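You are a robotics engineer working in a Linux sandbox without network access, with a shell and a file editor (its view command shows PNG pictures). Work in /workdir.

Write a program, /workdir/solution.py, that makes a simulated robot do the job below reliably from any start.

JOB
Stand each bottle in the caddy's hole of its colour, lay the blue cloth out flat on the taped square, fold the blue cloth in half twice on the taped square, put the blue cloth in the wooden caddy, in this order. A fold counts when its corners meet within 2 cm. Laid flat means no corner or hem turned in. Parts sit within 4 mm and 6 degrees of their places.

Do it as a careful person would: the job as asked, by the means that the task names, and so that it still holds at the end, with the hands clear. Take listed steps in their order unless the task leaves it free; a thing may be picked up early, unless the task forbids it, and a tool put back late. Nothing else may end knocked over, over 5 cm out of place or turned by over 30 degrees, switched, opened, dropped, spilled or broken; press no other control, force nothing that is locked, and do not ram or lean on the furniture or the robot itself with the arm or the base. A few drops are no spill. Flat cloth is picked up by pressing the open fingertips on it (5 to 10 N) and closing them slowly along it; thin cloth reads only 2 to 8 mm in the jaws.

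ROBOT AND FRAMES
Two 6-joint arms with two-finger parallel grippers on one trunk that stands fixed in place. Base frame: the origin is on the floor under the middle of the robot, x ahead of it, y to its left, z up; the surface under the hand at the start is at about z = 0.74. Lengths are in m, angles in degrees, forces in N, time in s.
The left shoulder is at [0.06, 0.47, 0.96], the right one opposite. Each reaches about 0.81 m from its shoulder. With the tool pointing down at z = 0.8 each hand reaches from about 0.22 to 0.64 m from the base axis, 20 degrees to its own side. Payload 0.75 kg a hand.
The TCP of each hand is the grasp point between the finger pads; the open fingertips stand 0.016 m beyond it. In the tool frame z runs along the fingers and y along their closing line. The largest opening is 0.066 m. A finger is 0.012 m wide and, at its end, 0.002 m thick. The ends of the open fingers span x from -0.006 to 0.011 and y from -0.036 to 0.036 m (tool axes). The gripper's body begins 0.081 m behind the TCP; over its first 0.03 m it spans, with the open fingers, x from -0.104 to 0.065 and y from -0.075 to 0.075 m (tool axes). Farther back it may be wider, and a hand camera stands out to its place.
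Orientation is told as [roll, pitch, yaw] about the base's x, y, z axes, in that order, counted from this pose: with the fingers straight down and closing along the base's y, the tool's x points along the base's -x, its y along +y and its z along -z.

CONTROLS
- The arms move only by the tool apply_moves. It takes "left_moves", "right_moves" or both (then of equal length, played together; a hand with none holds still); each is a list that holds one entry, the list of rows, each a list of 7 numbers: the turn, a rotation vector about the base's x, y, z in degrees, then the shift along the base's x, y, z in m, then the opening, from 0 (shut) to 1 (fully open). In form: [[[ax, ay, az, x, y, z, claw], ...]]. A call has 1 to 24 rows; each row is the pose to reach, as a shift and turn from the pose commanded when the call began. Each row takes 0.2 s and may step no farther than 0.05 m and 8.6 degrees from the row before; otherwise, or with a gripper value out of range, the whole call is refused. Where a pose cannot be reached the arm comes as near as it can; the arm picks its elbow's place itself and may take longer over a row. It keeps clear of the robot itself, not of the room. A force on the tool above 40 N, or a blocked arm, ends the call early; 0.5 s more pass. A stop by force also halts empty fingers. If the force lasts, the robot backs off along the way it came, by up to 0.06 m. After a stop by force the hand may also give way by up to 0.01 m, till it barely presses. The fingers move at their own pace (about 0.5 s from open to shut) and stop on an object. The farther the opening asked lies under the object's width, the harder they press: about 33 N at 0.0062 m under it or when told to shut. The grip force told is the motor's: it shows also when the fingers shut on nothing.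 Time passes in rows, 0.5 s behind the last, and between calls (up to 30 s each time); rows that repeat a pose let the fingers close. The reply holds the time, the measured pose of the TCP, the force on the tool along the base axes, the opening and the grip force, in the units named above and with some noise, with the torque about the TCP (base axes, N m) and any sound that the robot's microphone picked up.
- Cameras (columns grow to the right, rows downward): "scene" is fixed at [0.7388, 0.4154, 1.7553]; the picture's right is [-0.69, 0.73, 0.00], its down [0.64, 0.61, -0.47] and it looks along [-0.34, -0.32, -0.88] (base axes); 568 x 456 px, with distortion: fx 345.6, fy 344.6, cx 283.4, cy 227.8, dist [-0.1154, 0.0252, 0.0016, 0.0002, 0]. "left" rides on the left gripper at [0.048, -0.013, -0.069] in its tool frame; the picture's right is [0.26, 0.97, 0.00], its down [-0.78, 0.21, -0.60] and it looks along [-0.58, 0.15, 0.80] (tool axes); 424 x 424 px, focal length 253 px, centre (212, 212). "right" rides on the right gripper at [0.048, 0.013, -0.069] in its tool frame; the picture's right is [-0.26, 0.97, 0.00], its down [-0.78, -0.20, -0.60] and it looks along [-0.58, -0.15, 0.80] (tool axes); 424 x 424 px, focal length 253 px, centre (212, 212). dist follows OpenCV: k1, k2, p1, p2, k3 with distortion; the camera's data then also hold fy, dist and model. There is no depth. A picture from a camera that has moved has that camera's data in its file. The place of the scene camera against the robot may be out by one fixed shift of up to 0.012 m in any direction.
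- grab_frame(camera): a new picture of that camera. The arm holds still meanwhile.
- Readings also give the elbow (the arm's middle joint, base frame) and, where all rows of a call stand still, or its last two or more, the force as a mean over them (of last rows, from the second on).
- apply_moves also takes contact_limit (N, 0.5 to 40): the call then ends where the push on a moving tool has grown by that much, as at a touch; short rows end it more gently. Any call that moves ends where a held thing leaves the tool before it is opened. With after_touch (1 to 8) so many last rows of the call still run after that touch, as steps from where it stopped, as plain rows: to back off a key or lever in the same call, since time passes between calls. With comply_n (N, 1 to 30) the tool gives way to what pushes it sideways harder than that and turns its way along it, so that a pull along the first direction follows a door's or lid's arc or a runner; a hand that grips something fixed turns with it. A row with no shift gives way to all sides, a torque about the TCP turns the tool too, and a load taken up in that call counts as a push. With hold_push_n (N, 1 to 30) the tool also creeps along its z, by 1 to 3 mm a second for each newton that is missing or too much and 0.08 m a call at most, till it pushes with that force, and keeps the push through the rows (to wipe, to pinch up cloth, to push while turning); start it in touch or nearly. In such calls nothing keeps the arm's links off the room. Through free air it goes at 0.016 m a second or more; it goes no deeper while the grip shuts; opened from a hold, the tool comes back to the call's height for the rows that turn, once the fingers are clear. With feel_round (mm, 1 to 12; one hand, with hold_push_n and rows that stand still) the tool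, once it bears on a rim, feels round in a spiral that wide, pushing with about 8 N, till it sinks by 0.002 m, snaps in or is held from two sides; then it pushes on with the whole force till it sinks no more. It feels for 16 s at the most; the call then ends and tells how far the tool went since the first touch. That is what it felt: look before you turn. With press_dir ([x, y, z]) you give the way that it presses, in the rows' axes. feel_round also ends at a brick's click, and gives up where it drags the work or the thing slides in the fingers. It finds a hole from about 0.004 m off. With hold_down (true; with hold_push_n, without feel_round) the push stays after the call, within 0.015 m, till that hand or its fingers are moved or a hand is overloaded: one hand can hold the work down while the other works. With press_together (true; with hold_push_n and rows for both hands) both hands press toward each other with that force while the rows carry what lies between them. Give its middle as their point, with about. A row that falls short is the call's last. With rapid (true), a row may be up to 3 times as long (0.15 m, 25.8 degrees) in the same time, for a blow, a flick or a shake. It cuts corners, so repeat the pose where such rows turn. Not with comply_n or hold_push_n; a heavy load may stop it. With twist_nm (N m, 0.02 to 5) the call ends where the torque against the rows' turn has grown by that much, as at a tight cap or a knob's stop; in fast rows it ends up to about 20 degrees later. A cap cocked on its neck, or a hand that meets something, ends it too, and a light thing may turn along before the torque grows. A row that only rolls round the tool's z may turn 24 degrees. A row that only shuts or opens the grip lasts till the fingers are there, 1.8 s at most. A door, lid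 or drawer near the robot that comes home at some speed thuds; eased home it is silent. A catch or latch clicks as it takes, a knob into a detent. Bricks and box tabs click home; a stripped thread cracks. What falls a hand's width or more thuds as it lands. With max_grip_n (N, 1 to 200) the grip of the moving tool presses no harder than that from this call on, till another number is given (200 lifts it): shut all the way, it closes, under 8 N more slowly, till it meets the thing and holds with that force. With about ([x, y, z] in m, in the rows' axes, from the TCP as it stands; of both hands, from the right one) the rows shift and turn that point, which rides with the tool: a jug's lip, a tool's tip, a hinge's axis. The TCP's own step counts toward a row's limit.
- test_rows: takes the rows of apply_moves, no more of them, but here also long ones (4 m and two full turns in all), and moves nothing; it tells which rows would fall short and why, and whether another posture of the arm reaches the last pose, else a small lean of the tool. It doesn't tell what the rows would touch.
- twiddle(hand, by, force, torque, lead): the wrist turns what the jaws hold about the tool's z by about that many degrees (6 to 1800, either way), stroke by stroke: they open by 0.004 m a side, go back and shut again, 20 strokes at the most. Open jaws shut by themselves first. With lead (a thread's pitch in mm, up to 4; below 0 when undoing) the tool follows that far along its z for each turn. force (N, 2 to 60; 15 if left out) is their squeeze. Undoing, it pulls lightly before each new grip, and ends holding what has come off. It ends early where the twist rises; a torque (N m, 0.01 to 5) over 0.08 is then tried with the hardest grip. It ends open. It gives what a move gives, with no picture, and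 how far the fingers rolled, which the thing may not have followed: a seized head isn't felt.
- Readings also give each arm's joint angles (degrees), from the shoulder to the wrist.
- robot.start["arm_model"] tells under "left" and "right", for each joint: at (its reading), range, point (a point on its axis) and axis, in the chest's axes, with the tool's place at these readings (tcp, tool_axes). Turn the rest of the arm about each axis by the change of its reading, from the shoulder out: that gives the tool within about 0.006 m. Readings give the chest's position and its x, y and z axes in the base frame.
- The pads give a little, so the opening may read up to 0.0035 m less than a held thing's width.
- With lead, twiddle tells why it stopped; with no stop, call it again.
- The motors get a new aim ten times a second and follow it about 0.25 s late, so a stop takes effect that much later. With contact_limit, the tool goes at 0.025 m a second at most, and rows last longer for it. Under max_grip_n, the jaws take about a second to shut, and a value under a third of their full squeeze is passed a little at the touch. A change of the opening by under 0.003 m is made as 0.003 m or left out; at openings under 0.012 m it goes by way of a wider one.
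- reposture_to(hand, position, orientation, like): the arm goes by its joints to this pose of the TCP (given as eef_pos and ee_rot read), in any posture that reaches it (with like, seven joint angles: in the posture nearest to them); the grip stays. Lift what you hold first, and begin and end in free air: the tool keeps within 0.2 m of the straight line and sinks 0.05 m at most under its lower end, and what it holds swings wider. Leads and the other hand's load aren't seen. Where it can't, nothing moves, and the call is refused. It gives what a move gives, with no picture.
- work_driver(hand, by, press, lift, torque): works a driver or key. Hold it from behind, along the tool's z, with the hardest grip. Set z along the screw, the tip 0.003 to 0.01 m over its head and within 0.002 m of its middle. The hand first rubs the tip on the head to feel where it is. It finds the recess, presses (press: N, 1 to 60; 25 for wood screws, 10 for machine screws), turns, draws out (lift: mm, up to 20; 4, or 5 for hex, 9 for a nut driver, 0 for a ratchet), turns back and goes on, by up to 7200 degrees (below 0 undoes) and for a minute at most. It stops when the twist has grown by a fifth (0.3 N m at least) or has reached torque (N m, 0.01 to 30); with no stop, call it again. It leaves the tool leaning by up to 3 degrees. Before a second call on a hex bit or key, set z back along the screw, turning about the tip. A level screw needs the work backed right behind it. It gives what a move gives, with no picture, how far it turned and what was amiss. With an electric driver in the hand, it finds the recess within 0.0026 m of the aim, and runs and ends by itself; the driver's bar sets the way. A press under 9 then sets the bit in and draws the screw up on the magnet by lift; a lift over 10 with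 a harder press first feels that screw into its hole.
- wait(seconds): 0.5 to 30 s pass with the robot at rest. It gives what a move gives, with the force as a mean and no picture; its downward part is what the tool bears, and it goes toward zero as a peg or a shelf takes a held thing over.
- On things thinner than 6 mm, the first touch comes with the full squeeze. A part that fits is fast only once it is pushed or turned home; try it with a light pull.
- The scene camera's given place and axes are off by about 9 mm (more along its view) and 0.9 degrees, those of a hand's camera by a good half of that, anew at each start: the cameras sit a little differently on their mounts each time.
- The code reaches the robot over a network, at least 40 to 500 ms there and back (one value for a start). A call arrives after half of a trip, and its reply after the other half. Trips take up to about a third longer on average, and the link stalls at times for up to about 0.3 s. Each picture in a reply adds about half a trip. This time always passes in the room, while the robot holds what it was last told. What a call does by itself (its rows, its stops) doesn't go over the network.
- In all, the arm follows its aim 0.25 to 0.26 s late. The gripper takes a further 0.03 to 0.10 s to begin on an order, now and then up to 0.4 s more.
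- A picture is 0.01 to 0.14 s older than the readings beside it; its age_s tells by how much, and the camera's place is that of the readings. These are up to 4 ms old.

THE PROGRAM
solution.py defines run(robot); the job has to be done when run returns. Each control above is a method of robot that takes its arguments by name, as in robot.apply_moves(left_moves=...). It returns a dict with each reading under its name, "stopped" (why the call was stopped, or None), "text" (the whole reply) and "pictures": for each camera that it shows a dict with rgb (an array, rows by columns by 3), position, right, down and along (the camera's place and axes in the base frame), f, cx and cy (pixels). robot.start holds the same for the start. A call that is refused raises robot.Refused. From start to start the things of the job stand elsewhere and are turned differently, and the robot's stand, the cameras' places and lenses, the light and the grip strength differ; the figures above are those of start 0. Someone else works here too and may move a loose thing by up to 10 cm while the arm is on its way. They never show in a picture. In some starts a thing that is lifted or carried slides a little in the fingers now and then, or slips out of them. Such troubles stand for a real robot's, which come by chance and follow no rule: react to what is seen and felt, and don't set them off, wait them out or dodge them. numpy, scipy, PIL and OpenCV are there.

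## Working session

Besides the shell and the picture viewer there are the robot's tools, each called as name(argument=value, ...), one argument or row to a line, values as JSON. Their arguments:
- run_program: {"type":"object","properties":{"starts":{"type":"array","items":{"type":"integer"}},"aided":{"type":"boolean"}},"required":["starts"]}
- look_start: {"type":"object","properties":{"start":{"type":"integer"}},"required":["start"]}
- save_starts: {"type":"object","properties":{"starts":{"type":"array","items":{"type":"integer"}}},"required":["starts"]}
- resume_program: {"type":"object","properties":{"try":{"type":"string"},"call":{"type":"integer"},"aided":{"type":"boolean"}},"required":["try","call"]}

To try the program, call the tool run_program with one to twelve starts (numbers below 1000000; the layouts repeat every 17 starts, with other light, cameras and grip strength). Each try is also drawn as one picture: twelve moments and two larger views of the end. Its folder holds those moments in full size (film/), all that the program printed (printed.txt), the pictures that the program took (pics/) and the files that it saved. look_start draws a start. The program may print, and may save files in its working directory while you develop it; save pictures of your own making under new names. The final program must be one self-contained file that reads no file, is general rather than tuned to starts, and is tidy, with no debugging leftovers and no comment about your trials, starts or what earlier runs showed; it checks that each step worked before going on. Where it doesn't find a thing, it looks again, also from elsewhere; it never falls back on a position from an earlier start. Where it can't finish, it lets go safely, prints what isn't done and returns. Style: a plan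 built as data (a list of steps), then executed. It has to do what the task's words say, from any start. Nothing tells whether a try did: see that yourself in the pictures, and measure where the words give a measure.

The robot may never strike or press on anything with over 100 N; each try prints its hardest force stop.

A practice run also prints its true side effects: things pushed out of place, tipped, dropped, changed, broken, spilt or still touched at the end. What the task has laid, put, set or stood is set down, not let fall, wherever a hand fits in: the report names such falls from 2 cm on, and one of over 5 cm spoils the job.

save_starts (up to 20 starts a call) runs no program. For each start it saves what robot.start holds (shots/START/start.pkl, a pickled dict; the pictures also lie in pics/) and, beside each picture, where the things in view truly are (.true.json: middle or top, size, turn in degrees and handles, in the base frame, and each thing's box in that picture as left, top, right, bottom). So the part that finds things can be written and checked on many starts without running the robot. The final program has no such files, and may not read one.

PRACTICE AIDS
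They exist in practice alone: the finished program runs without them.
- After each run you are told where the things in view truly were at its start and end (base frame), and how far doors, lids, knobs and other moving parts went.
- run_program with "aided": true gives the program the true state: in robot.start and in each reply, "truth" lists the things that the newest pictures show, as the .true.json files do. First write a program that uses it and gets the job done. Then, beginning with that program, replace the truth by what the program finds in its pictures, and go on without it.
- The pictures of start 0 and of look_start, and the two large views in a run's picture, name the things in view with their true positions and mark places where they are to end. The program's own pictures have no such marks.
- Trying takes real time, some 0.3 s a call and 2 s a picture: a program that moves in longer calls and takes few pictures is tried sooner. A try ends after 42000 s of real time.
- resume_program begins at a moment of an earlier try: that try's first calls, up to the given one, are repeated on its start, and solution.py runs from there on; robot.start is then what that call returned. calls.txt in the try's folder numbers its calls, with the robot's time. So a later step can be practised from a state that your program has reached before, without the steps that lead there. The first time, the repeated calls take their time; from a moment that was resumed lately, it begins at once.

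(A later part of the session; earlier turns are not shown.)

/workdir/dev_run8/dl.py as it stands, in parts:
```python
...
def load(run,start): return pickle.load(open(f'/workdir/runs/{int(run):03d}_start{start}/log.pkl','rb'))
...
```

```bash
cd /workdir/dev; cat m2_see_bottles.py; cat devlog.py e9.py build.py rq.py q.sh
```

```text
# ---------------------------------------------------------------- seeing the bottles and the caddy

COLOURS = ("white", "violet", "teal", "black")
BOTTLE_RADIUS, SHOULDER = 0.017, 0.066
CAP_TOP, BOTTLE_HEIGHT = 0.089, 0.108
# Body, cap and nozzle: height and radius at both ends; how many points mark the lower end, a side, the upper end.
BOTTLE_PARTS = (((0.0015, BOTTLE_RADIUS), (SHOULDER, BOTTLE_RADIUS), 9, 5, 8),
                ((0.0772, 0.0106), (CAP_TOP, 0.0106), 7, 2, 7),
                ((0.091, 0.0041), (BOTTLE_HEIGHT, 0.0019), 0, 3, 2))
RIM, CADDY_FLOOR = 0.032, 0.005
RING_RADIUS, HOLE_PITCH = 0.0235, 0.0557
CADDY_OFFSET, CADDY_HALF = 0.0825, 0.118
TRAY_OFFSET, TRAY_HALF = 0.1105, np.array([0.0845, 0.113])
COMPASS = np.array([along(angle) for angle in range(0, 360, 15)])


def grid(centre, reach, step):
    run = np.arange(-reach, reach + step / 2, step)
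    return np.asarray(centre, float)[:2] + np.stack(np.meshgrid(run, run, indexing="ij"), -1).reshape(-1, 2)


def peaks(places, scores, least, apart):
    """The best scoring places, no two of them nearer than apart."""
    found, scores = [], scores.copy()
    while scores.max() > least and len(found) < 12:
        found.append(places[scores.argmax()])
        scores[np.linalg.norm(places - found[-1], axis=1) < apart] = -9
    return found


def climb(score, place, steps):
    """The place near by that scores best, and its score."""
    for step in steps:
        places = grid(place, 3 * step, step)
        scores = score(places)
        place = places[scores.argmax()]
    return place, scores.max()


def colour_misfits(shade):
    """How unlike each of COLOURS a shade is, given as its logarithm against white."""
    red, green, blue = shade
    tint = np.array([(red + blue) / 2 - green, blue - red])
    light = np.mean(shade)
    return np.array([np.hypot(*tint) + max(0.0, -0.45 - light),
                     2 * max(0.0, 0.25 - tint[0]) + max(0.0, 0.05 - tint[1]),
                     2 * max(0.0, tint[0] + 0.15) + max(0.0, 0.3 - tint[1]),
                     np.hypot(*tint) + max(0.0, light + 1.0)])


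def drum_outline(view, places, radius, low, high):
    """Points on the outline of upright drums as the camera sees them, and their outward directions."""
    away = unit(places - view.p[:2])[:, None]
    ways = COMPASS[:, :1] * away + COMPASS[:, 1:] * away[..., ::-1] * [-1, 1]
    top = ((places[:, None] - view.p[:2]) * ways).sum(-1) + radius > 0
    shares = np.linspace(0.1, 0.9, 4)
    ways = np.concatenate([ways, np.repeat(ways[:, [6, 18]], len(shares), 1)], 1)
    heights = np.concatenate([top, np.broadcast_to(np.tile(shares, 2), (len(places), 2 * len(shares)))], 1)
    points = at(places[:, None] + radius * ways)
    points[..., 2] += low + (high - low) * heights
    return points, np.concatenate([ways, 0 * ways[..., :1]], -1)


def edge_strength(view, points, ways, gap, full):
    """Summed over the seen points: the contrast across an outline, 1 where it reaches full; and their number."""
    image = np.dstack([view.log, view.clear])
    inner, outer = view.sample(image, points - gap * ways), view.sample(image, points + gap * ways)
    seen = np.minimum(inner[..., 3], outer[..., 3]) > 0.99
    return (np.tanh(np.abs(inner - outer)[..., :3].max(-1) / full) * seen).sum(-1), seen.sum(-1)


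def bottle_score(views, places, floor=0.0, gap=0.002, full=0.25):
    """From 0 to 1: how well the views show a bottle standing at each of the places."""
    edges, counted, bright, caps = 0, 0, 0, 0
    for view in views:
        points, ways = drum_outline(view, places, BOTTLE_RADIUS, floor if floor < 0.001 else RIM, floor + SHOULDER)
        strength, seen = edge_strength(view, points, ways, gap, full)
        edges, counted = edges + strength, counted + seen
        cap = view.sample(np.dstack([view.log.min(2), view.clear]), at(places[:, None] + 0.007 * COMPASS[::3], floor + CAP_TOP))
        seen = cap[..., 1] > 0.99
        bright = bright + (np.clip((cap[..., 0] - view.grey.min()) / 0.25, -1, 1) * seen).sum(-1)
        caps = caps + seen.sum(-1)
    return (edges / (counted + 6) + bright / (caps + 1)) / 2


def silhouette(view, feet, axes):
    """Points on the outlines of bottles in any pose as the camera sees them, and their outward directions."""
    rise = ((view.p - feet) * axes).sum(-1, keepdims=True)
    toward = view.p - feet - rise * axes
    far = np.linalg.norm(toward, axis=-1, keepdims=True) + 1e-9
    angles, profile = [], []
    for low, high, below, sides, above in BOTTLE_PARTS:
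        slope = (high[1] - low[1]) / (high[0] - low[0])
        edge = np.arccos(np.clip((low[1] + slope * (rise - low[0])) / far, -1, 1))
        angles += [edge * np.linspace(-0.9, 0.9, below), edge * np.repeat([-1, 1], sides),
                   np.pi + (np.pi - edge) * np.linspace(-0.9, 0.9, above)]
        shares = np.r_[np.zeros(below), np.tile(np.linspace(0.15, 0.85, sides), 2), np.ones(above)]
        profile.append(low + shares[:, None] * np.subtract(high, low))
    angles, profile = np.hstack(angles)[..., None], np.vstack(profile)
    ways = np.cos(angles) * (toward / far)[:, None] + np.sin(angles) * np.cross(axes, toward / far)[:, None]
    return feet[:, None] + profile[:, :1] * axes[:, None] + profile[:, 1:] * ways, ways


def outline_score(views, feet, axes, gap=1.5, full=0.25):
    """From 0 to 1: how well the views show the outlines of bottles in those poses. gap is in pixels."""
    total, counted = 0, 0
    for view in views:
        points, ways = silhouette(view, feet, axes)
        pixels = view.project(points)
        across = gap * unit(view.project(points + 0.0005 * ways) - pixels)
        contrast = np.abs(read_pixels(view.log, pixels + across) - read_pixels(view.log, pixels - across)).max(-1)
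        seen = read_pixels(view.clear, pixels - 3 * across) > 0.99
        total, counted = total + (np.tanh(contrast / full) * seen).sum(-1), counted + seen.sum(-1)
    return total / (counted + 8)


def fit_bottle(views, foot, axis, shifts, tilts, tries=1500):
    """The pose (foot, axis) near the given one that fits the views best, and its score.

    shifts and tilts: the directions in which it is in doubt, each as long as that doubt.
    """
    chance = np.random.default_rng(0)
    modes = np.array([[*shift, 0, 0, 0] for shift in shifts] + [[0, 0, 0, *tilt] for tilt in tilts])
    mean, spread = np.zeros(len(modes)), np.eye(len(modes))
    for gap, full in ((5, 0.3), (4, 0.3), (3, 0.3), (2, 0.4), (1.5, 0.5), (1, 0.5), (1, 0.5), (1, 0.5)):
        draws = chance.multivariate_normal(mean, spread, tries)
        axes = unit(axis + draws @ modes[:, 3:])
        feet = foot + draws @ modes[:, :3] + (axis - axes) * BOTTLE_HEIGHT * 0.42
        best = np.argsort(0.004 * (draws ** 2).sum(1) - outline_score(views, feet, axes, gap, full))[:tries // 25]
        mean, spread = draws[best].mean(0), 1.3 * np.cov(draws[best].T) + 0.02 * spread
    foot, axis = feet[best[:1]], axes[best[:1]]
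    return foot[0], axis[0], float(outline_score(views, foot, axis)[0])


def bottle_near(view, place, others):
    """Where a close view best shows a standing bottle near a place, the other bottles aside."""
    places = grid(place, 0.044, 0.004)
    for other in others:
        places = places[np.linalg.norm(places - other, axis=1) > 1.6 * BOTTLE_RADIUS]
    scores = outline_score([view], at(places), np.tile(UP, (len(places), 1)), 4, 0.3)
    fits = [fit_bottle([view], at(peak), UP, np.eye(3)[:2] * 0.003, [], 200)
            for peak in peaks(places, scores, 0.8 * scores.max(), 0.012)[:5]]
    return max(fits, key=lambda fit: fit[2], default=(at(place), UP, 0.0))


def shows_cap(view, place, floor):
    """Whether the view shows a white cap there, shaded round its nozzle as no bare surface is."""
    image = np.dstack([view.log, view.clear])
    top = view.sample(image, at(place + np.linspace(0.001, 0.0085, 5)[:, None, None] * COMPASS, floor + CAP_TOP))
    top = top[top[..., 3] > 0.99, :3]
    if len(top) < 60:
        return False
    red, green, blue = np.median(top, 0) - view.grey
    shading = np.ptp(np.percentile(top.mean(1), [3, 97]))
    return np.median(top[:, 2]) > np.log(235) or (blue > 0.05 and (red + green) / 2 - blue < 0.1 and shading > 0.07)


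def bottle_shade(views, place, floor=0.0):
    """The colour of a bottle's body against that of its white cap."""
    shades = []
    for view in views:
        image = np.dstack([view.log, view.clear])
        cap = view.sample(image, at(place + 0.007 * COMPASS, floor + CAP_TOP))
        facing = COMPASS[COMPASS @ unit(view.p[:2] - place) > 0.3]
        body = view.sample(image, at(place + 0.015 * facing, floor + SHOULDER + 0.001))
        cap, body = cap[cap[:, 3] > 0.99], body[body[:, 3] > 0.99]
        if len(cap) > 8 and len(body) > 4 and shows_cap(view, place, floor):
            shades.append(np.median(body, 0)[:3] - np.median(cap, 0)[:3])
    return np.median(shades, 0) if shades else None


def find_bottles(views, centre, reach, colours, caddy):
    """Colour: place, for the bottles of those colours that stand on the table near the centre."""
    places = grid(centre, reach, 0.004)
    places = places[(places[:, 0] > -SQUARE_HALF[0] - 0.05) & ~caddy.covers(places, 0.008)]
    rough = np.concatenate([bottle_score(views, part, 0.0, 0.004) for part in np.array_split(places, 1 + len(places) // 2000)])
    rated = []
    for place in peaks(places, rough, 0.5, 0.025):
        place, _ = climb(lambda near: bottle_score(views, near, 0.0, 0.0012, 0.6), place, (0.0015, 0.0004))
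        score, shade = bottle_score(views, place[None])[0], bottle_shade(views, place)
        if shade is not None:
            misfits = colour_misfits(shade)
            rated.append((score - misfits.min() / 2, COLOURS[misfits.argmin()], place))
    say("  rated", [(round(float(s), 2), c, np.round(p, 3).tolist()) for s, c, p in sorted(rated, key=lambda e: -e[0])[:6]])  #dev
    found = {}
    for score, colour, place in sorted(rated, key=lambda entry: -entry[0]):
        if score > 0.62 and colour not in found and all(dist(place, other) > 0.03 for other in found.values()):
            found[colour] = place
    return {colour: place for colour, place in found.items() if colour in colours}


def stands_in_hole(views, caddy, colour):
    """Whether the views show the bottle of that colour down in its hole."""
    place, score = climb(lambda near: bottle_score(views, near, CADDY_FLOOR), caddy.hole(colour), (0.0012,))
    shade = bottle_shade(views, place, CADDY_FLOOR)
    if score > 0.45: say("  in hole", colour, round(float(score), 2), shade is not None and colour_misfits(shade).round(2))  #dev
    return score > 0.65 and shade is not None and COLOURS[colour_misfits(shade).argmin()] == colour


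def ring_score(views, places, gap=0.002, full=0.2):
    """From 0 to 1: how well the views show a ring with bare wood around it at each of the places."""
    total, counted = 0, 0
    for view in views:
        image = np.dstack([view.log[..., 0] - view.log[..., 2], view.clear])
        inner, outer = (view.sample(image, at(places[..., None, :] + (RING_RADIUS + s) * COMPASS, RIM)) for s in (-gap, gap))
        seen = np.minimum(inner[..., 1], outer[..., 1]) > 0.99
        total = total + (np.tanh((outer[..., 0] - inner[..., 0]) / full) * seen).sum(-1)
        counted = counted + seen.sum(-1)
    return total / (counted + 4)


class Caddy:
    """The caddy by the middle of its row of holes, the heading from there to its tray, and the holes' colours."""

    def __init__(self, middle, yaw, colours=None):
        self.middle, self.yaw, self.colours = middle, yaw, colours
        self.row = (np.arange(4)[:, None] - 1.5) * HOLE_PITCH * along(yaw + 90)
        self.holes = middle + self.row
        self.tray = middle + TRAY_OFFSET * along(yaw)

    def hole(self, colour):
        return self.holes[self.colours.index(colour)]

    def local(self, places):
        """Places told from the middle of the row of holes, along and across the caddy."""
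        return (places - self.middle) @ np.array([along(self.yaw), along(self.yaw + 90)]).T

    def covers(self, places, margin=0.0):
        return (np.abs(self.local(places) - [CADDY_OFFSET, 0]) < CADDY_HALF + margin).all(-1)

    def in_tray(self, places, margin=0.0):
        return (np.abs(self.local(places) - [TRAY_OFFSET, 0]) < TRAY_HALF + margin).all(-1)

    def woodenness(self, views):
        """How much more of the caddy's ground plan looks like wood than of the table around it."""
        places = grid(self.middle + CADDY_OFFSET * along(self.yaw), CADDY_HALF + 0.04, 0.01)
        inside, wood, seen = self.covers(places), 0, 0
        for view in views:
            shades = view.sample(np.dstack([view.log - view.grey, view.clear]), at(places, RIM))
            seen = seen + (shades[:, 3] > 0.99)
            wood = wood + (shades[:, 3] > 0.99) * (shades[:, 0] - shades[:, 2] > 0.25)
        return wood[inside].sum() / (seen[inside].sum() + 1) - wood[~inside].sum() / (seen[~inside].sum() + 1)

    def score(self, views, middles=None, gap=0.002, full=0.2):
        middles = self.middle[None] if middles is None else middles
        return np.sort(ring_score(views, middles[:, None] + self.row, gap, full), 1)[:, 1:].mean(1)

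    def refined(self, views, steps=(0.0012, 0.0003), turns=(-0.6, -0.3, 0, 0.3, 0.6)):
        fits = []
        for yaw in self.yaw + np.array(turns):
            turned = Caddy(self.middle, yaw)
            fits.append((*climb(lambda near: turned.score(views, near, 0.001, 0.6), self.middle, steps), yaw))
        middle, _, yaw = max(fits, key=lambda fit: fit[1])
        return Caddy(middle, yaw, self.colours)

    def read_colours(self, views):
        shades = np.zeros((4, 3))
        for k, hole in enumerate(self.holes):
            ring = np.concatenate([view.sample(np.dstack([view.log - view.grey - 0.3, view.clear]),
                                               at(hole + (RING_RADIUS - 0.0025) * COMPASS, RIM)) for view in views])
            if (ring[:, 3] > 0.99).any():
                shades[k] = np.median(ring[ring[:, 3] > 0.99, :3], 0)
        misfits = np.array([colour_misfits(shade) for shade in shades])
        self.colours = [COLOURS[k] for k in linear_sum_assignment(misfits)[1]]


def find_caddy(views, centre, reach):
    """The caddy, if the views show its rings near the centre."""
    places = grid(centre, reach, 0.003)
    rough = np.concatenate([ring_score(views, part, 0.003) for part in np.array_split(places, 1 + len(places) // 4000)])
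    rings = [climb(lambda near: ring_score(views, near), ring, (0.001,))[0] for ring in peaks(places, rough, 0.35, 0.03)]
    guesses = []
    for first, second in permutations(rings, 2):
        steps = round(dist(first, second) / HOLE_PITCH)
        if 1 <= steps <= 3 and abs(dist(first, second) - steps * HOLE_PITCH) < 0.005:
            guesses += [Caddy(first + (1.5 - k) * HOLE_PITCH * unit(second - first), heading(second - first) - 90)
                        for k in range(4 - steps)]

    caddy = max(guesses, key=lambda guess: guess.score(views)[0] + 2 * guess.woodenness(views), default=None)
    if caddy is None or caddy.score(views)[0] < 0.35 or caddy.woodenness(views) < 0.5:
        return None
    caddy = caddy.refined(views, turns=np.arange(-1.5, 1.6, 0.5)).refined(views, (0.0003,))
    caddy.read_colours(views)
    return caddy
# ---------------------------------------------------------------- development harness (not in the final program)
import os, pickle, re, time, traceback
np.set_printoptions(suppress=True, linewidth=200, precision=4)
START = int((re.findall(r"start(\d+)", os.getcwd()) or [0])[-1])
OUT = open("out.txt", "w") if "runs" in os.getcwd() else None
SPY = None

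def say(*a):
    print(f"[{SPY.n} t={SPY.t}]" if SPY else "", *a, file=OUT, flush=True)

class Spy:
    def __init__(self, robot):
        global SPY
        SPY = self
        self.robot, self.start, self.Refused = robot, robot.start, robot.Refused
        self.n, self.t, self.truth, self.log, self.calls, self.tag = 0, 0, robot.start.get("truth"), [], [], ""
        self.last, self.origin, self.known, self.rig = robot.start, np.array([0.432, 0, 0]), {}, None
        self.note(robot.start)
    def note(self, r):
        if "left_eef_pos" in r: self.last, self.t = r, r["t"]
        for x in r.get("truth") or []:
            self.known[x["name"] + (" top" if "top" in x else "")] = x
            if x["name"] == "taped square": self.origin = np.array([*x["top"][:2], 0])
    def __getattr__(self, name):
        def call(**k):
            r = getattr(self.robot, name)(**k)
            self.n += 1
            self.note(r)
            self.calls.append((name, k, {a: b for a, b in r.items() if a != "pictures"}))
            if r.get("stopped"): say("STOPPED", r["stopped"])
            extra = [l for l in r.get("text", "").split("\n") if name != "grab_frame" and l and not l.startswith(("t:", "left_", "right_", "chest", "left joints", "right joints"))]
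            if extra: say("   ", extra)
            return r
        return call
    def cloth(self):
        c = self.known.get("blue cloth")
        return None if c is None else np.array(c["own_corners"]) - self.origin
    def save(self):
        pickle.dump(self.log, open("log.pkl", "wb"))
        pickle.dump(dict(start=self.start, calls=self.calls), open("calls.pkl", "wb"))

_look = Rig.look
def logged_look(self, camera, tag=""):
    view = _look(self, camera)
    if SPY:
        SPY.rig = self
        state = {k: v for k, v in view.__dict__.items() if k in ("p", "R", "focal", "centre", "lens", "tool")}
        SPY.log.append(dict(n=SPY.n, t=SPY.t, cam=camera, tag=tag or SPY.tag, jpg=cv2.imencode(".png", view.rgb)[1], view=state, clear=np.packbits(view.clear > 0.5),
                            truth=dict(SPY.known), origin=SPY.origin, hands={h: (*a.pose(), a.opening) for h, a in self.arms.items()},
                            cal=(self.calibration.errors, self.calibration.evidence, self.calibration.information.astype(np.float64), self.calibration.rough_stand)))
    return view
Rig.look = logged_look

def show(rig, tag, *hands):
    for h in hands or HANDS:
        a = rig.arms[h]; p, R = a.pose()
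        say(tag, h, "p", p, "miss mm", np.round((p - a.aim[0]) * 1000, 1), "deg", round(turn_between(R, a.aim[1]), 1), "F", a.force, "op", a.opening)

def truth_of(colour, place):
    x = SPY.known.get(colour + " squeeze bottle")
    return None if x is None or place is None else (np.round((place - (np.array(x["centre"]) - SPY.origin)[:2]) * 1000, 1).tolist(), round(x["centre"][2] - 0.794, 4), x["tilt"])

def report_bottles(b):
    c = SPY.known.get("wooden caddy")
    say("BOTTLES caddy", np.round(b.caddy.middle, 4), round(b.caddy.yaw, 1), "".join(k[0] for k in b.caddy.colours), "true", c and np.array(c["centre"]) - SPY.origin - [0.0825, 0, 0], "stood", {k: truth_of(k, b.caddy.hole(k)) for k in b.stood}, "loose", {k: truth_of(k, p) for k, p in b.loose.items()})

def cloth_mm():
    C = SPY.cloth()
    return None if C is None else np.round((C - at([0, 0])) * 1000).astype(int).tolist()

def report_cloth(o):
    SPY.log[-1]["tag"], SPY.log[-2]["tag"] = "surveyr", "surveyl"
    say("SURVEY open", SPY.known.get("blue cloth", {}).get("lies_open"), cloth_mm(), "area", round(o.area / 0.265 ** 2, 2), o.found and [np.round(np.array(x) * k).astype(int).tolist() for x, k in zip((o.sides, o.skew, o.gaps), (1000, 1, 1000))])

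def report_hold(pinch):
    C = SPY.cloth()
    say("   hold", pinch.hand, "op", round(pinch.arm.opening * 1000, 1), "corners at", None if C is None else np.round(np.linalg.norm(C - pinch.arm.pose()[0], axis=1) * 1000).astype(int).tolist())

def harness(body):
    def run(robot):
        spy = Spy(robot)
        t = time.time()
        try:
            body(spy)
        except Exception:
            say(traceback.format_exc()); print("EXCEPTION")
        finally:
            say("real seconds", round(time.time() - t)); spy.save()
    return run

def resumed(robot, folder, call):
    """A rig and its parts as they were at that call of an earlier try."""
    old = pickle.load(open(f"/workdir/runs/{folder}/calls.pkl", "rb"))
    log = [e for e in pickle.load(open(f"/workdir/runs/{folder}/log.pkl", "rb")) if e["n"] <= call]
    robot.start = old["start"]
    robot.known, robot.origin = dict(log[-1]["truth"]), log[-1]["origin"]
    rig = Rig(robot)
    cache = f"/workdir/tmp/cal_{folder}.pkl"
    cal = log[-1].get("cal") or (pickle.load(open(cache, "rb")) if os.path.exists(cache) else None)
    c = rig.calibration
    rig.square_found = True
    if cal:
        c.errors, c.evidence, c.information, c.rough_stand = cal
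    else:
        c.rough_stand = np.r_[-robot.origin[:2], 0]
        for hand, arm in rig.arms.items():
            rig.calibrate_mount(arm, View(old["start"]["pictures"][hand]))
    reply = robot.wait(seconds=0.5)
    for arm in rig.arms.values():
        arm.read(reply); arm.resume(); arm.claw = min(1.0, arm.opening / JAW)
        if cal: arm.mount_known, arm.calibrations = True, 3
    if not cal:
        rig.get_bearings()
        pickle.dump((c.errors, c.evidence, c.information, c.rough_stand), open(cache, "wb"))
    bottles = Bottles(rig)
    bottles.caddy = Caddy((np.array(robot.known["wooden caddy"]["centre"]) - robot.origin)[:2] - [0.0825, 0], 0.0, ["black", "teal", "violet", "white"])
    bottles.stood = set(COLOURS)
    return rig, bottles, Cloth(rig, bottles)

def spread_of(C=None):
    C = SPY.cloth() if C is None else C
    D = cdist(C, C) * 1000
    return np.round(D[np.triu_indices(4, 1)]).astype(int).tolist()
_run = run
@harness
def run(robot):
    V, t0 = int(os.environ.get("V", START)), time.time()
    TUNE.update(bites=(0.015, 0.019, 0.023), landings="ABC", tip_bite=[0.022, 0.028][V // 2 % 2], fold="PPQ"[V % 3], insist=V % 2 == 0,
                rounds=11, late=lambda: time.time() - t0 > 4500)
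    say(TUNE)
    _run(robot)
import sys,glob,os,shutil
os.chdir('/workdir/dev')
parts=sorted(glob.glob('m[0-9]_*.py'))
if sys.argv[1:] and sys.argv[1]!='final': parts+=['devlog.py']+sys.argv[1:]
src='\n\n'.join(open(p).read().rstrip('\n')+'\n' for p in parts)
if sys.argv[1:]==['final']: src=''.join(l for l in src.splitlines(True) if not l.rstrip().endswith('#dev'))
compile(src,'solution.py','exec')
open('../solution.py','w').write(src); print(parts,len(src.split('\n')),'lines')
@harness
def run(robot):
    import glob
    for f in sorted(glob.glob(f"/workdir/tmp/queue/s{START}_*.py")):
        try:
            os.rename(f, "job.py")
        except OSError:
            continue
        break
    code = open("job.py").read()
    say("JOB", time.strftime("%H:%M:%S"), code.strip().replace("\n", " ; "))
    exec(code, globals(), dict(robot=robot))
#!/bin/bash
# q.sh START FOLDER CALL 'code' : queue a job
f=/workdir/tmp/queue/s$1_$(date +%s%N).py
printf 'rig, bottles, cloth = resumed(robot, "%s", %s)\n%s\n' "$2" "$3" "$4" > $f
```

```bash
cd /workdir; cat dev/t50.py; python3 - <<'E'
import pickle,numpy as np
for s in (32,25):
    c=pickle.load(open(f'runs/026_start{s}/calls.pkl','rb'))['calls']
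    n=0
    for i,(name,k,r) in enumerate(c):
        if k.get('max_grip_n')==200:
            n+=1
            if n>5: break
            print('---',s,i+1)
            t0=c[i-1][2].get('t')
            for j in range(i,i+3):
                nm,kk,rr=c[j]
                if 't' in rr and 'left_opening' in rr:
                    print(nm,[len(v[0]) for a,v in kk.items() if a.endswith('moves')],round(rr['t']-t0,2),rr['left_opening'],rr['left_grip_force'],rr['right_opening'],rr['right_grip_force'],rr['stopped'])
E
```

```text
"""spread statistics of a run"""
import sys,re,glob,ast,numpy as np
run=sys.argv[1]
for f in sorted(glob.glob(f'/workdir/runs/{run}_start*/out.txt')):
    L=open(f).read().split('\n'); print('==',f.split('/')[-2], re.findall(r"'tip_bite': [0-9.]+|'fold': '.'",L[0]))
    cur=''
    for l in L:
        t=l.split('] ',1)[-1].strip()
        if t.startswith('SPREAD'): m=t.split(); cur=f'S{m[1]} b{float(m[3])*1000:.0f} s{m[5]}'
        elif t.startswith('OPEN UP'): cur='O'
        elif t.startswith('FETCH'): cur='F'
        elif t.startswith('FOLD 1'): cur='F1'
        elif t.startswith('FOLD 2'): cur='F2 '+t.split()[-1]
        elif t.startswith('STOW'): cur='STOW'
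        elif t.startswith('shut'): cur+=' '+t.split()[1][0]+t.split()[5]
        elif t.startswith('TRAIL'): cur+=' T'+t.split()[1]
        elif t.startswith('MISHAP') and cur: cur+=' !'+('left' if 'left the tool' in t else 'miss' if 'caught' in t else t[-30:])
        elif t.startswith('SURVEY') or t.startswith('END'):
            C=np.array(ast.literal_eval(re.search(r'\[\[.*?\]\]',t).group(0)))
            D=np.linalg.norm(C[:,None]-C,axis=2)[np.triu_indices(4,1)].round().astype(int)
            if t.startswith('END'): print('  ',cur,'-> END',D); cur=''; continue
            op=float(t.split()[2]); tail=t.split('area')[1].replace(' ','')
            o=np.argsort(np.arctan2(*(C[:,:2]-C[:,:2].mean(0)).T[::-1]))
            print('  ',l.split()[0],cur,'->',op,*([tail[4:],'z',C[o,2]] if op>0.85 else [tail[4:],np.sort(D)[:2]] if cur.startswith('F1') else [tail[4:],D] if cur.startswith(('F2','STOW')) else [])); cur=''
--- 32 135
apply_moves [8] 3.6 0.0086 31.0 0.0635 0.0 None
apply_moves [3] 4.8 0.0059 22.3 0.0635 0.1 None
--- 32 155
apply_moves [8] 2.4 0.0073 0.1 0.0635 0.1 stopped in row 5 (left hand): the held thing left the tool; the commanded pose is now the measured one
apply_moves [4] 3.8 0.0024 25.7 0.0635 0.1 None
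apply_moves [3] 5.0 0.0023 25.9 0.0635 0.0 None
--- 32 156
apply_moves [4] 1.4 0.0024 25.7 0.0635 0.1 None
apply_moves [3] 2.6 0.0023 25.9 0.0635 0.0 None
--- 32 169
apply_moves [8] 7.0 0.0022 25.2 0.004 3.5 None
apply_moves [3] 8.8 0.0022 25.1 0.0 26.0 stopped in row 3 (right hand): the held thing left the tool; the commanded pose is now the measured one
apply_moves [7] 11.2 0.0022 24.4 0.0659 0.1 None
--- 32 184
apply_moves [8] 7.4 0.0024 6.4 0.0659 0.1 None
apply_moves [3] 8.5 0.002 4.3 0.0659 0.1 None
--- 25 125
apply_moves [8] 7.6 0.0052 5.9 0.0648 0.0 None
apply_moves [3] 8.8 0.0048 4.7 0.0648 0.0 None
--- 25 141
apply_moves [8] 7.1 0.0655 0.1 0.0085 3.7 None
apply_moves [3] 8.8 0.0655 0.0 0.0033 25.1 None
--- 25 156
apply_moves [8] 2.2 0.0019 33.6 0.0033 24.4 None
apply_moves [3] 3.3 0.0019 32.8 0.0033 24.6 None
--- 25 182
apply_moves [8, 8] 7.4 0.0044 4.4 0.0059 9.0 None
apply_moves [3, 3] 9.1 0.0022 32.7 0.0019 32.9 None
--- 25 208
apply_moves [8, 8] 7.3 0.0078 5.9 0.0078 11.0 None
apply_moves [3, 3] 9.0 0.0007 25.1 0.0007 32.5 None
```

```bash
cd /workdir; python3 dev/t50.py 026 | cut -c1-200 | head -120
```

```text
== 026_start24 ["'tip_bite': 0.022", "'fold': 'P'"]
   [117  -> 0.28
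   [137 F l4.3 -> 0.19
   [167 O l10.7 T0.247 r3.1 !left -> 0.36
   [180 O l0.0 !miss -> 0.36
   [214 O r1.7 T0.343 l2.2 -> 0.52
   [230 SB b15 s-1 l0.0 r1.8 !miss -> 0.52
   [245 SA b15 s-1 l6.8 r1.7 !left -> 0.52
   [263 SB b15 s-1 l2.3 r0.0 !miss -> 0.53
   [286 SA b19 s-1 l1.4 r2.3 -> 1.0 [[251,278],-1,[7,3,17,7]] z [1 3 1 6]
   [311 SC b23 s1 l2.5 r2.0 -> 0.95 [[252,277],1,[8,2,20,8]] z [1 3 2 6]
   [335 SA b15 s1 l2.3 r2.0 -> 0.98 [[256,277],-4,[8,4,20,7]] z [1 2 3 5]
   [359 SA b23 s-1 l1.8 r7.3 -> 1.0 [[256,276],2,[2,14,4,11]] z [ 6 11  1 13]
   [378 F1 l2.1 r2.3 -> 0.52 [[126,278],-58,[4,10,6,3]] [17 24]
   [392 F2 7.0 l2.9 r2.5 !miss -> 0.51 [[129,274],-64,[7,8,10,6]] [262 274  25  17 250 262]
   [406 F2 10.0 l3.0 r2.2 !miss -> 0.51 [[274,131],22,[9,9,5,7]] [261 274  24  20 247 261]
   [420 F2 5.0 l3.6 r2.2 !miss -> 0.5 [[273,129],23,[8,9,6,6]] [256 272  25  25 244 261]
   [440 F2 7.0 l6.2 r2.3 -> 0.29 [[168,142],0,[34,8,22,27]] [11 52 61 52 57 27]
== 026_start25 ["'tip_bite': 0.022", "'fold': 'P'"]
   [112  -> 0.37
   [134 F l5.2 -> 0.27
   [172 O r8.5 T0.275 l1.9 -> 0.51
   [199 SA b19 s-1 l4.4 r5.9 -> 0.89 [[270,257],4,[7,43,8,5]] z [1 1 1 1]
   [226 SB b23 s-1 l7.8 r7.8 -> 0.99 [[277,257],0,[8,6,3,8]] z [8 1 1 1]
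   [243 SA b15 s-1 l4.4 r1.5 !left -> 0.39
   [256 O r0.0 !miss -> 0.4
   [268 O r5.9 !left -> 0.43
   [298 O l1.9 T0.258 r0.0 !miss -> 0.32
   [333 O l1.5 T0.348 r1.5 -> 0.63
   [351 SB b15 s-1 l5.2 r3.0 !left -> 0.62
   [378 SA b23 s-1 l7.8 r2.2 -> 1.0 [[256,276],9,[8,12,4,5]] z [ 4 13  2  1]
   [398 F1 l2.2 r2.2 -> 0.52 [[127,279],-57,[4,16,5,3]] [ 4 15]
   [418 F2 7.0 l4.4 r4.1 -> 0.25 [[141,130],4,[9,6,19,8]] [20 12  9 18 19  4]
   STOW r5.9 -> END [45 41 18 28 36 24]
   [441  -> 0.28
== 026_start26 ["'tip_bite': 0.028", "'fold': 'Q'"]
   [125  -> 0.31
   [144 F l5.1 -> 0.26
   [183 O l6.7 T0.263 r1.8 -> 0.56
   [212 SA b15 s-1 l2.5 r6.2 -> 0.91 [[273,253],-17,[6,10,24,18]] z [ 1 10  1  1]
   [240 SB b23 s-1 l8.3 r8.7 -> 1.0 [[276,257],-1,[2,3,5,8]] z [ 2  2 11  2]
   [256 SA b15 s1 l4.8 r6.4 !left -> 1.0 [[274,257],0,[2,5,9,7]] z [ 2  3 12  2]
   [280 F1 l1.8 r2.5 -> 0.52 [[154,255],-18,[8,19,18,5]] [ 24 144]
   [297 F2 7.0 l2.3 r6.4 !miss -> 0.54 [[160,249],-20,[7,22,16,5]] [ 23 228 183 249 205 140]
   [314 F2 10.0 l2.3 r2.5 !miss -> 0.54 [[158,250],-24,[4,22,15,5]] [ 23 229 182 250 206 135]
   [332 F2 5.0 l2.3 r2.1 !miss -> 0.53 [157,249],-30,[7,20,14,6]] [ 23 232 182 252 205 127]
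   [355 F2 7.0 l2.3 r3.0 -> 0.32 [[156,161],2,[25,16,7,29]] [39 41 60  5 95 98]
   [392 O l6.0 T0.271 r2.3 -> 0.39
   [432 O r5.7 T0.263 l1.8 -> 0.6
   [459 SB b15 s-1 l9.2 r6.2 -> 1.0 [[256,276],7,[9,12,5,5]] z [ 9 13  1  2]
== 026_start27 ["'tip_bite': 0.028", "'fold': 'P'"]
   [117  -> 0.3
   [140 F l6.7 -> 0.27
   [180 O l2.2 T0.254 r8.3 -> 0.42
   [207 O l1.9 T0.325 r8.6 !left -> 0.4
   [246 O l5.4 T0.269 r6.1 -> 0.45
   [302 O l8.0 T0.226 r1.3 T0.296 l8.0 -> 0.5
   [320 SC b15 s-1 l4.5 r2.2 !left -> 0.48
   [347 SA b19 s-1 l7.7 r1.9 -> 0.99 [[257,276],5,[6,14,2,5]] z [1 1 6 1]
   [373 SB b23 s1 l6.1 r5.4 -> 1.0 [[258,277],-1,[5,10,7,6]] z [1 1 1 1]
   [395 F1 l2.6 r2.2 -> 0.52 [[129,277],-59,[12,8,5,4]] [ 3 11]
   [418 F2 7.0 l2.9 r2.6 -> 0.29 [[160,142],-2,[26,5,19,26]] [12 41 40 47 45  9]
== 026_start28 ["'tip_bite': 0.022", "'fold': 'P'"]
   [116  -> 0.32
   [135 F l9.4 -> 0.22
   [150 O l4.0 !left -> 0.25
   [190 O l1.8 T0.305 r1.6 -> 0.69
   [203 O r0.0 !miss -> 0.71
   [234 O l6.2 T0.294 r0.0 !miss -> 0.38
   [246 O r6.1 !left -> 0.41
   [283 O r1.4 T0.34 l1.6 -> 1.0 [[276,256],3,[5,5,5,8]] z [2 5 6 1]
   [298 SB b23 s-1 l0.0 r1.8 !miss -> 1.0 [[278,255],3,[14,4,5,4]] z [9 3 6 1]
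   [313 SC b19 s-1 l0.0 r8.8 !miss -> 0.98 [[276,255],4,[16,4,5,3]] z [12  3  6  1]
   [350 O l1.9 T0.307 r6.6 -> 0.55
   [368 O r0.0 !miss -> 0.58
== 026_start29 ["'tip_bite': 0.022", "'fold': 'Q'"]
   [118  -> 0.47
   [137 F l7.6 -> 0.26
   [150 O l0.0 !miss -> 0.31
   [205 O l2.0 T0.217 r4.7 T0.272 l2.5 -> 0.62
   [223 SC b15 s-1 l3.4 r3.4 !left -> 0.64
   [244 SB b19 s-1 l1.4 r4.0 !left -> 0.35
   [257 O r0.0 !miss -> 0.36
   [269 O r4.5 !left -> 0.37
   [302 O r1.8 T0.33 l1.6 -> 0.63
   [328 SC b23 s-1 l3.4 r7.2 -> 0.98 [[273,255],-8,[12,3,15,8]] z [10  1  1  4]
   [347 SA b15 s-1 l8.5 r5.0 !left -> 0.98 [[272,256],-9,[13,11,15,6]] z [12  1  1  4]
   [366 SC b19 s-1 l1.4 r6.5 !left -> 0.41
== 026_start30 ["'tip_bite': 0.028", "'fold': 'P'"]
   [144  -> 0.32
   [166 F l3.3 -> 0.24
   [186 O l6.2 !ing cloth shows no tip to take -> 0.2
   [214 O l6.8 T0.305 r5.5 !left -> 0.54
   [243 SB b15 s-1 l7.5 r3.5 -> 0.89 [[258,242],4,[3,5,3,6]] z [ 4 21  1  1]
   [272 SB b23 s-1 l7.7 r2.4 -> 0.88 [[259,240],3,[5,2,8,3]] z [1 1 1 1]
   [291 SA b19 s-1 l0.0 r2.2 !miss -> 0.88 [[255,240],6,[8,3,9,3]] z [1 1 1 1]
   [320 SC b19 s1 l1.8 r5.9 -> 0.99 [[259,278],0,[5,10,19,3]] z [6 1 1 1]
   [337 SA b23 s-1 l0.0 r1.5 !miss -> 0.99 [[256,274],-3,[20,9,9,5]] z [19  1  1  1]
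   [353 SC b19 s-1 l0.0 r2.0 !miss -> 0.99 [[258,274],-1,[29,10,9,3]] z [22  1  1  1]
   [380 SC b19 s-1 l4.4 r1.8 -> 0.86 [[225,276],-1,[6,6,22,16]] z [ 1 20 43 14]
   [424 O r1.8 T0.272 l5.7 -> 0.36
== 026_start31 ["'tip_bite': 0.028", "'fold': 'P'"]
   [107  -> 0.32
   [126 F l6.5 -> 0.36
   [160 O r1.5 T0.3 l1.9 -> 0.87 [[242,256],-1,[3,3,16,9]] z [ 5 14 40  7]
   [175 SC b23 s1 l0.0 r0.0 !miss -> 0.86 [[238,256],-2,[3,8,9,12]] z [ 4  4 22  7]
   [194 SC b15 s-1 l8.4 r6.5 !left -> 0.87 [[241,253],1,[3,7,16,7]] z [ 3  4 39  1]
   [213 SB b23 s-1 l2.3 r0.0 !miss -> 0.85
   [227 SA b15 s1 l0.8 r0.0 !miss -> 0.86 [[236,255],1,[8,4,9,8]] z [8 5 8 3]
   [266 O r2.3 T0.268 l7.2 -> 0.66
   [295 SB b23 s-1 l8.4 r1.9 -> 1.0 [[275,257],-5,[7,10,10,5]] z [1 1 9 2]
   [317 F1 l2.3 r2.3 -> 0.51 [[136,259],-60,[14,6,7,5]] [9 9]
   [337 F2 7.0 l2.3 r3.4 -> 0.27 [[133,140],6,[7,10,17,12]] [11  9 11  4 20 17]
   STOW r6.8 -> END [ 90 200   7 171  85 195]
   [358  -> 0.43
   [377 F r2.7 -> 0.22
   [390 O l0.0 !miss -> 0.23
   [429 O l2.3 T0.274 r7.6 -> 0.51
== 026_start32 ["'tip_bite': 0.022", "'fold': 'Q'"]
   [125  -> 0.25
```

```bash
cd /workdir; python3 - <<'E'
import pickle,numpy as np
for s in (32,25,29):
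    c=pickle.load(open(f'runs/026_start{s}/calls.pkl','rb'))['calls']
    n=0
    for i,(name,k,r) in enumerate(c):
        if k.get('max_grip_n')==200:
            n+=1
            if n>7: break
            hs=[h for h in ('left','right') if h+'_moves' in k]
            for h in hs:
                seq=[]
                t0=c[i-1][2].get('t')
                for j in range(i-1,i+7):
                    nm,kk,rr=c[j]
                    if h+'_opening' in rr:
                        seq.append(f"{rr['t']-t0:.1f}s {rr[h+'_opening']*1000:.1f}/{rr[h+'_grip_force']:.0f}{'!' if rr['stopped'] else ''}")
                print(s,i+1,h[0],[round(x[6]*66,1) for x in k[h+'_moves'][0]][:6],' | '.join(seq))
E
```

```text
32 135 l [55.0, 44.0, 33.0, 22.0, 11.0, 0.0] 0.0s 65.9/0 | 3.6s 8.6/31 | 4.8s 5.9/22 | 10.6s 5.9/22 | 13.2s 5.9/22 | 15.6s 30.5/0
32 155 l [35.0, 28.0, 21.0, 14.0, 7.0, 0.0] 0.0s 41.6/0 | 2.4s 7.3/0! | 3.8s 2.4/26 | 5.0s 2.3/26 | 10.7s 2.3/25 | 16.1s 2.2/24 | 17.2s 2.2/25
32 156 l [0.0, 0.0, 0.0, 0.0] 0.0s 7.3/0! | 1.4s 2.4/26 | 2.6s 2.3/26 | 8.3s 2.3/25 | 13.7s 2.2/24 | 14.8s 2.2/25 | 17.0s 2.2/25
32 169 r [35.0, 28.0, 21.0, 14.0, 7.0, 0.0] 0.0s 43.1/0 | 7.0s 4.0/4 | 8.8s 0.0/26! | 11.2s 65.9/0 | 12.8s 65.9/0 | 15.2s 65.9/0 | 20.8s 65.9/0
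32 184 l [35.0, 28.0, 21.0, 14.0, 7.0, 0.0] 0.0s 41.9/0 | 7.4s 2.4/6 | 8.5s 2.0/4 | 14.3s 2.0/4 | 17.3s 2.0/5 | 19.5s 2.0/4
32 200 r [35.0, 28.0, 21.0, 14.0, 7.0, 0.0] 0.0s 41.5/0 | 7.4s 7.2/10 | 9.1s 1.7/33 | 13.1s 1.7/33 | 14.1s 1.7/33 | 15.1s 1.7/33 | 16.1s 1.9/33
32 225 l [35.8, 28.7, 21.5, 14.3, 7.2, 0.0] 0.0s 43.5/0 | 3.0s 11.6/32 | 4.2s 3.6/7 | 8.3s 3.6/6 | 9.3s 3.6/7 | 10.3s 3.6/7
32 225 r [35.8, 28.7, 21.5, 14.3, 7.2, 0.0] 0.0s 43.0/0 | 3.0s 2.4/33 | 4.2s 2.3/33 | 8.3s 2.3/33 | 9.3s 2.3/33 | 10.3s 2.3/33
25 125 l [55.0, 44.0, 33.0, 22.0, 11.0, 0.0] 0.0s 65.9/0 | 7.6s 5.2/6 | 8.8s 4.8/5 | 14.3s 4.8/5 | 16.7s 4.8/5 | 19.1s 29.6/0
25 141 r [35.0, 28.0, 21.0, 14.0, 7.0, 0.0] 0.0s 41.4/0 | 7.1s 8.5/4 | 8.8s 3.3/25 | 14.7s 3.3/24 | 18.0s 3.3/24 | 20.4s 3.3/25
25 156 l [35.0, 28.0, 21.0, 14.0, 7.0, 0.0] 0.0s 41.8/0 | 2.2s 1.9/34 | 3.3s 1.9/33 | 7.3s 1.9/32 | 8.2s 1.9/33 | 9.2s 1.9/33 | 10.2s 1.9/33
25 182 l [32.5, 26.0, 19.5, 13.0, 6.5, 0.0] 0.0s 39.6/0 | 7.4s 4.4/4 | 9.1s 2.2/33 | 12.9s 2.2/33 | 13.9s 2.2/33 | 14.9s 2.2/33
25 182 r [32.5, 26.0, 19.5, 13.0, 6.5, 0.0] 0.0s 38.9/0 | 7.4s 5.9/9 | 9.1s 1.9/33 | 12.9s 1.9/33 | 13.9s 1.9/33 | 14.9s 1.9/34
25 208 l [35.8, 28.7, 21.5, 14.3, 7.2, 0.0] 0.0s 42.9/0 | 7.3s 7.8/6 | 9.0s 0.7/25 | 12.2s 0.7/26 | 13.3s 0.7/26 | 14.3s 0.7/26
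25 208 r [35.8, 28.7, 21.5, 14.3, 7.2, 0.0] 0.0s 42.9/0 | 7.3s 7.8/11 | 9.0s 0.7/32 | 12.2s 0.7/33 | 13.3s 0.7/33 | 14.3s 0.7/33
25 234 l [29.2, 23.3, 17.5, 11.7, 5.8, 0.0] 0.0s 35.2/0 | 7.6s 4.4/6 | 9.3s 0.0/26! | 11.3s 65.9/0 | 16.9s 65.9/0 | 20.1s 65.9/0 | 22.5s 65.9/0
25 234 r [29.2, 23.3, 17.5, 11.7, 5.8, 0.0] 0.0s 34.8/0 | 7.6s 1.5/32 | 9.3s 1.1/33! | 11.3s 1.1/33 | 16.9s 1.1/33 | 20.1s 1.1/33 | 22.5s 30.0/0
25 250 r [35.0, 28.0, 21.0, 14.0, 7.0, 0.0] 0.0s 41.8/0 | 2.4s 0.0/23 | 6.1s 42.2/0 | 7.9s 65.9/0 | 11.9s 65.9/0
29 128 l [55.0, 44.0, 33.0, 22.0, 11.0, 0.0] 0.0s 65.9/0 | 7.9s 7.6/16 | 9.1s 4.0/4 | 14.9s 4.0/4 | 17.2s 4.0/5 | 19.7s 29.7/0
29 144 l [35.0, 28.0, 21.0, 14.0, 7.0, 0.0] 0.0s 41.8/0 | 8.0s 0.0/10 | 10.9s 42.5/0 | 12.7s 66.1/0 | 16.4s 66.1/0
29 160 l [35.0, 28.0, 21.0, 14.0, 7.0, 0.0] 0.0s 42.3/0 | 3.4s 2.0/32 | 4.7s 2.0/32 | 10.4s 1.8/32 | 14.3s 1.8/31 | 16.5s 1.8/31
29 173 r [35.0, 28.0, 21.0, 14.0, 7.0, 0.0] 0.0s 41.8/1 | 7.3s 4.7/4 | 8.5s 2.0/32 | 11.2s 2.0/32 | 17.2s 1.6/32 | 20.8s 1.6/32
29 190 l [35.0, 28.0, 21.0, 14.0, 7.0, 0.0] 0.0s 42.5/1 | 3.2s 2.5/32 | 4.5s 2.3/32 | 8.6s 2.5/32 | 9.7s 2.5/32 | 10.7s 2.7/32 | 11.8s 2.9/33
29 215 l [29.2, 23.3, 17.5, 11.7, 5.8, 0.0] 0.0s 35.3/0 | 7.4s 3.4/8 | 9.3s 0.7/0! | 10.4s 0.7/0 | 12.8s 29.7/0 | 15.7s 66.1/0
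29 215 r [29.2, 23.3, 17.5, 11.7, 5.8, 0.0] 0.0s 35.5/0 | 7.4s 3.4/8 | 9.3s 2.0/2! | 10.4s 2.0/3 | 12.8s 29.7/0 | 15.7s 65.5/0
29 232 l [32.5, 26.0, 19.5, 13.0, 6.5, 0.0] 0.0s 38.9/0 | 7.3s 1.4/31 | 9.1s 1.4/32 | 12.3s 0.0/25! | 13.9s 65.9/0 | 19.4s 65.9/0
29 232 r [32.5, 26.0, 19.5, 13.0, 6.5, 0.0] 0.0s 38.3/0 | 7.3s 4.0/4 | 9.1s 1.8/32 | 12.3s 1.6/32! | 13.9s 1.6/32 | 19.4s 1.6/32
```

```bash
cd /workdir; grep -n "max_grip" -r dev_run7 dev_run8 dev/r*.py dev/old | cut -c1-220; python3 - <<'E'
import pickle,numpy as np
for s in (12,15):
    c=pickle.load(open(f'runs/008_start{s}/calls.pkl','rb'))['calls']
    n=0
    for i,(name,k,r) in enumerate(c):
        hs=[h for h in ('left','right') if h+'_moves' in k and k[h+'_moves'][0][-1][6]==0 and k[h+'_moves'][0][0][6]>0]
        if hs and i>100:
            n+=1
            if n>7: break
            for h in hs:
                seq=[]
                t0=c[i-1][2].get('t')
                for j in range(i-1,i+5):
                    nm,kk,rr=c[j]
                    if h+'_opening' in rr:
                        seq.append(f"{rr['t']-t0:.1f}s {rr[h+'_opening']*1000:.1f}/{rr[h+'_grip_force']:.0f}{'!' if rr['stopped'] else ''}")
                print(s,i+1,h[0],k.get('max_grip_n'),[round(x[6]*66) for x in k[h+'_moves'][0]],' | '.join(seq))
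E
```

```text
dev_run7/m4_bottles.py:86:        self.rig.move(leg(right=to(claw=0.0)), leg(rows=4, right=to()), max_grip_n=BOTTLE_GRIP)
dev_run7/m5_cloth.py:113:                 leg(rows=2, **{h: to(press=push[h]) for h in hands}), free=False, max_grip_n=200)
dev_run7/m5_cloth.py:150:                 leg(rows=4, left=to(claw=0.0, press=2.0)), leg(rows=2, left=to(press=2.0)), free=False, max_grip_n=200)
dev_run8/m4_bottles.py:101:        self.rig.move(leg(right=to(claw=0.0)), leg(rows=4, right=to()), max_grip_n=BOTTLE_GRIP)
dev_run8/m5_cloth.py:137:                         leg(rows=2, **{h: to(press=push[h]) for h in hands}), free=False, max_grip_n=200)
dev/r1.py:75:            rig.move(*legs, leg(rows=2, **{hand: to(press=push)}), free=False, max_grip_n=200)
dev/r2.py:30:                rig.move(one, free=False, max_grip_n=200)
dev/r2.py:35:            rig.move(*legs, leg(rows=2, **{hand: to(press=push)}), free=False, max_grip_n=200)
dev/r3.py:12:            rig.move(leg(rows=rows, **{h: to(claw=0.0, press=push[h]) for h in hands}), leg(rows=2, **{h: to(press=push[h]) for h in hands}), free=False, max_grip_n=200)
dev/r3.py:68:            rig.move(*legs, leg(rows=2, **{hand: to(press=push)}), free=False, max_grip_n=200)
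dev/r5.py:85:                rig.move(leg(rows=rows, **goal(height, w)), leg(**{h: to()}), free=False, max_grip_n=200)
dev/old/m5_cloth_v2.py:137:                         leg(rows=2, **{h: to(press=push[h]) for h in hands}), free=False, max_grip_n=200)Traceback (most recent call last):
  File "<stdin>", line 16, in <module>
TypeError: unsupported operand type(s) for -: 'float' and 'NoneType'
```

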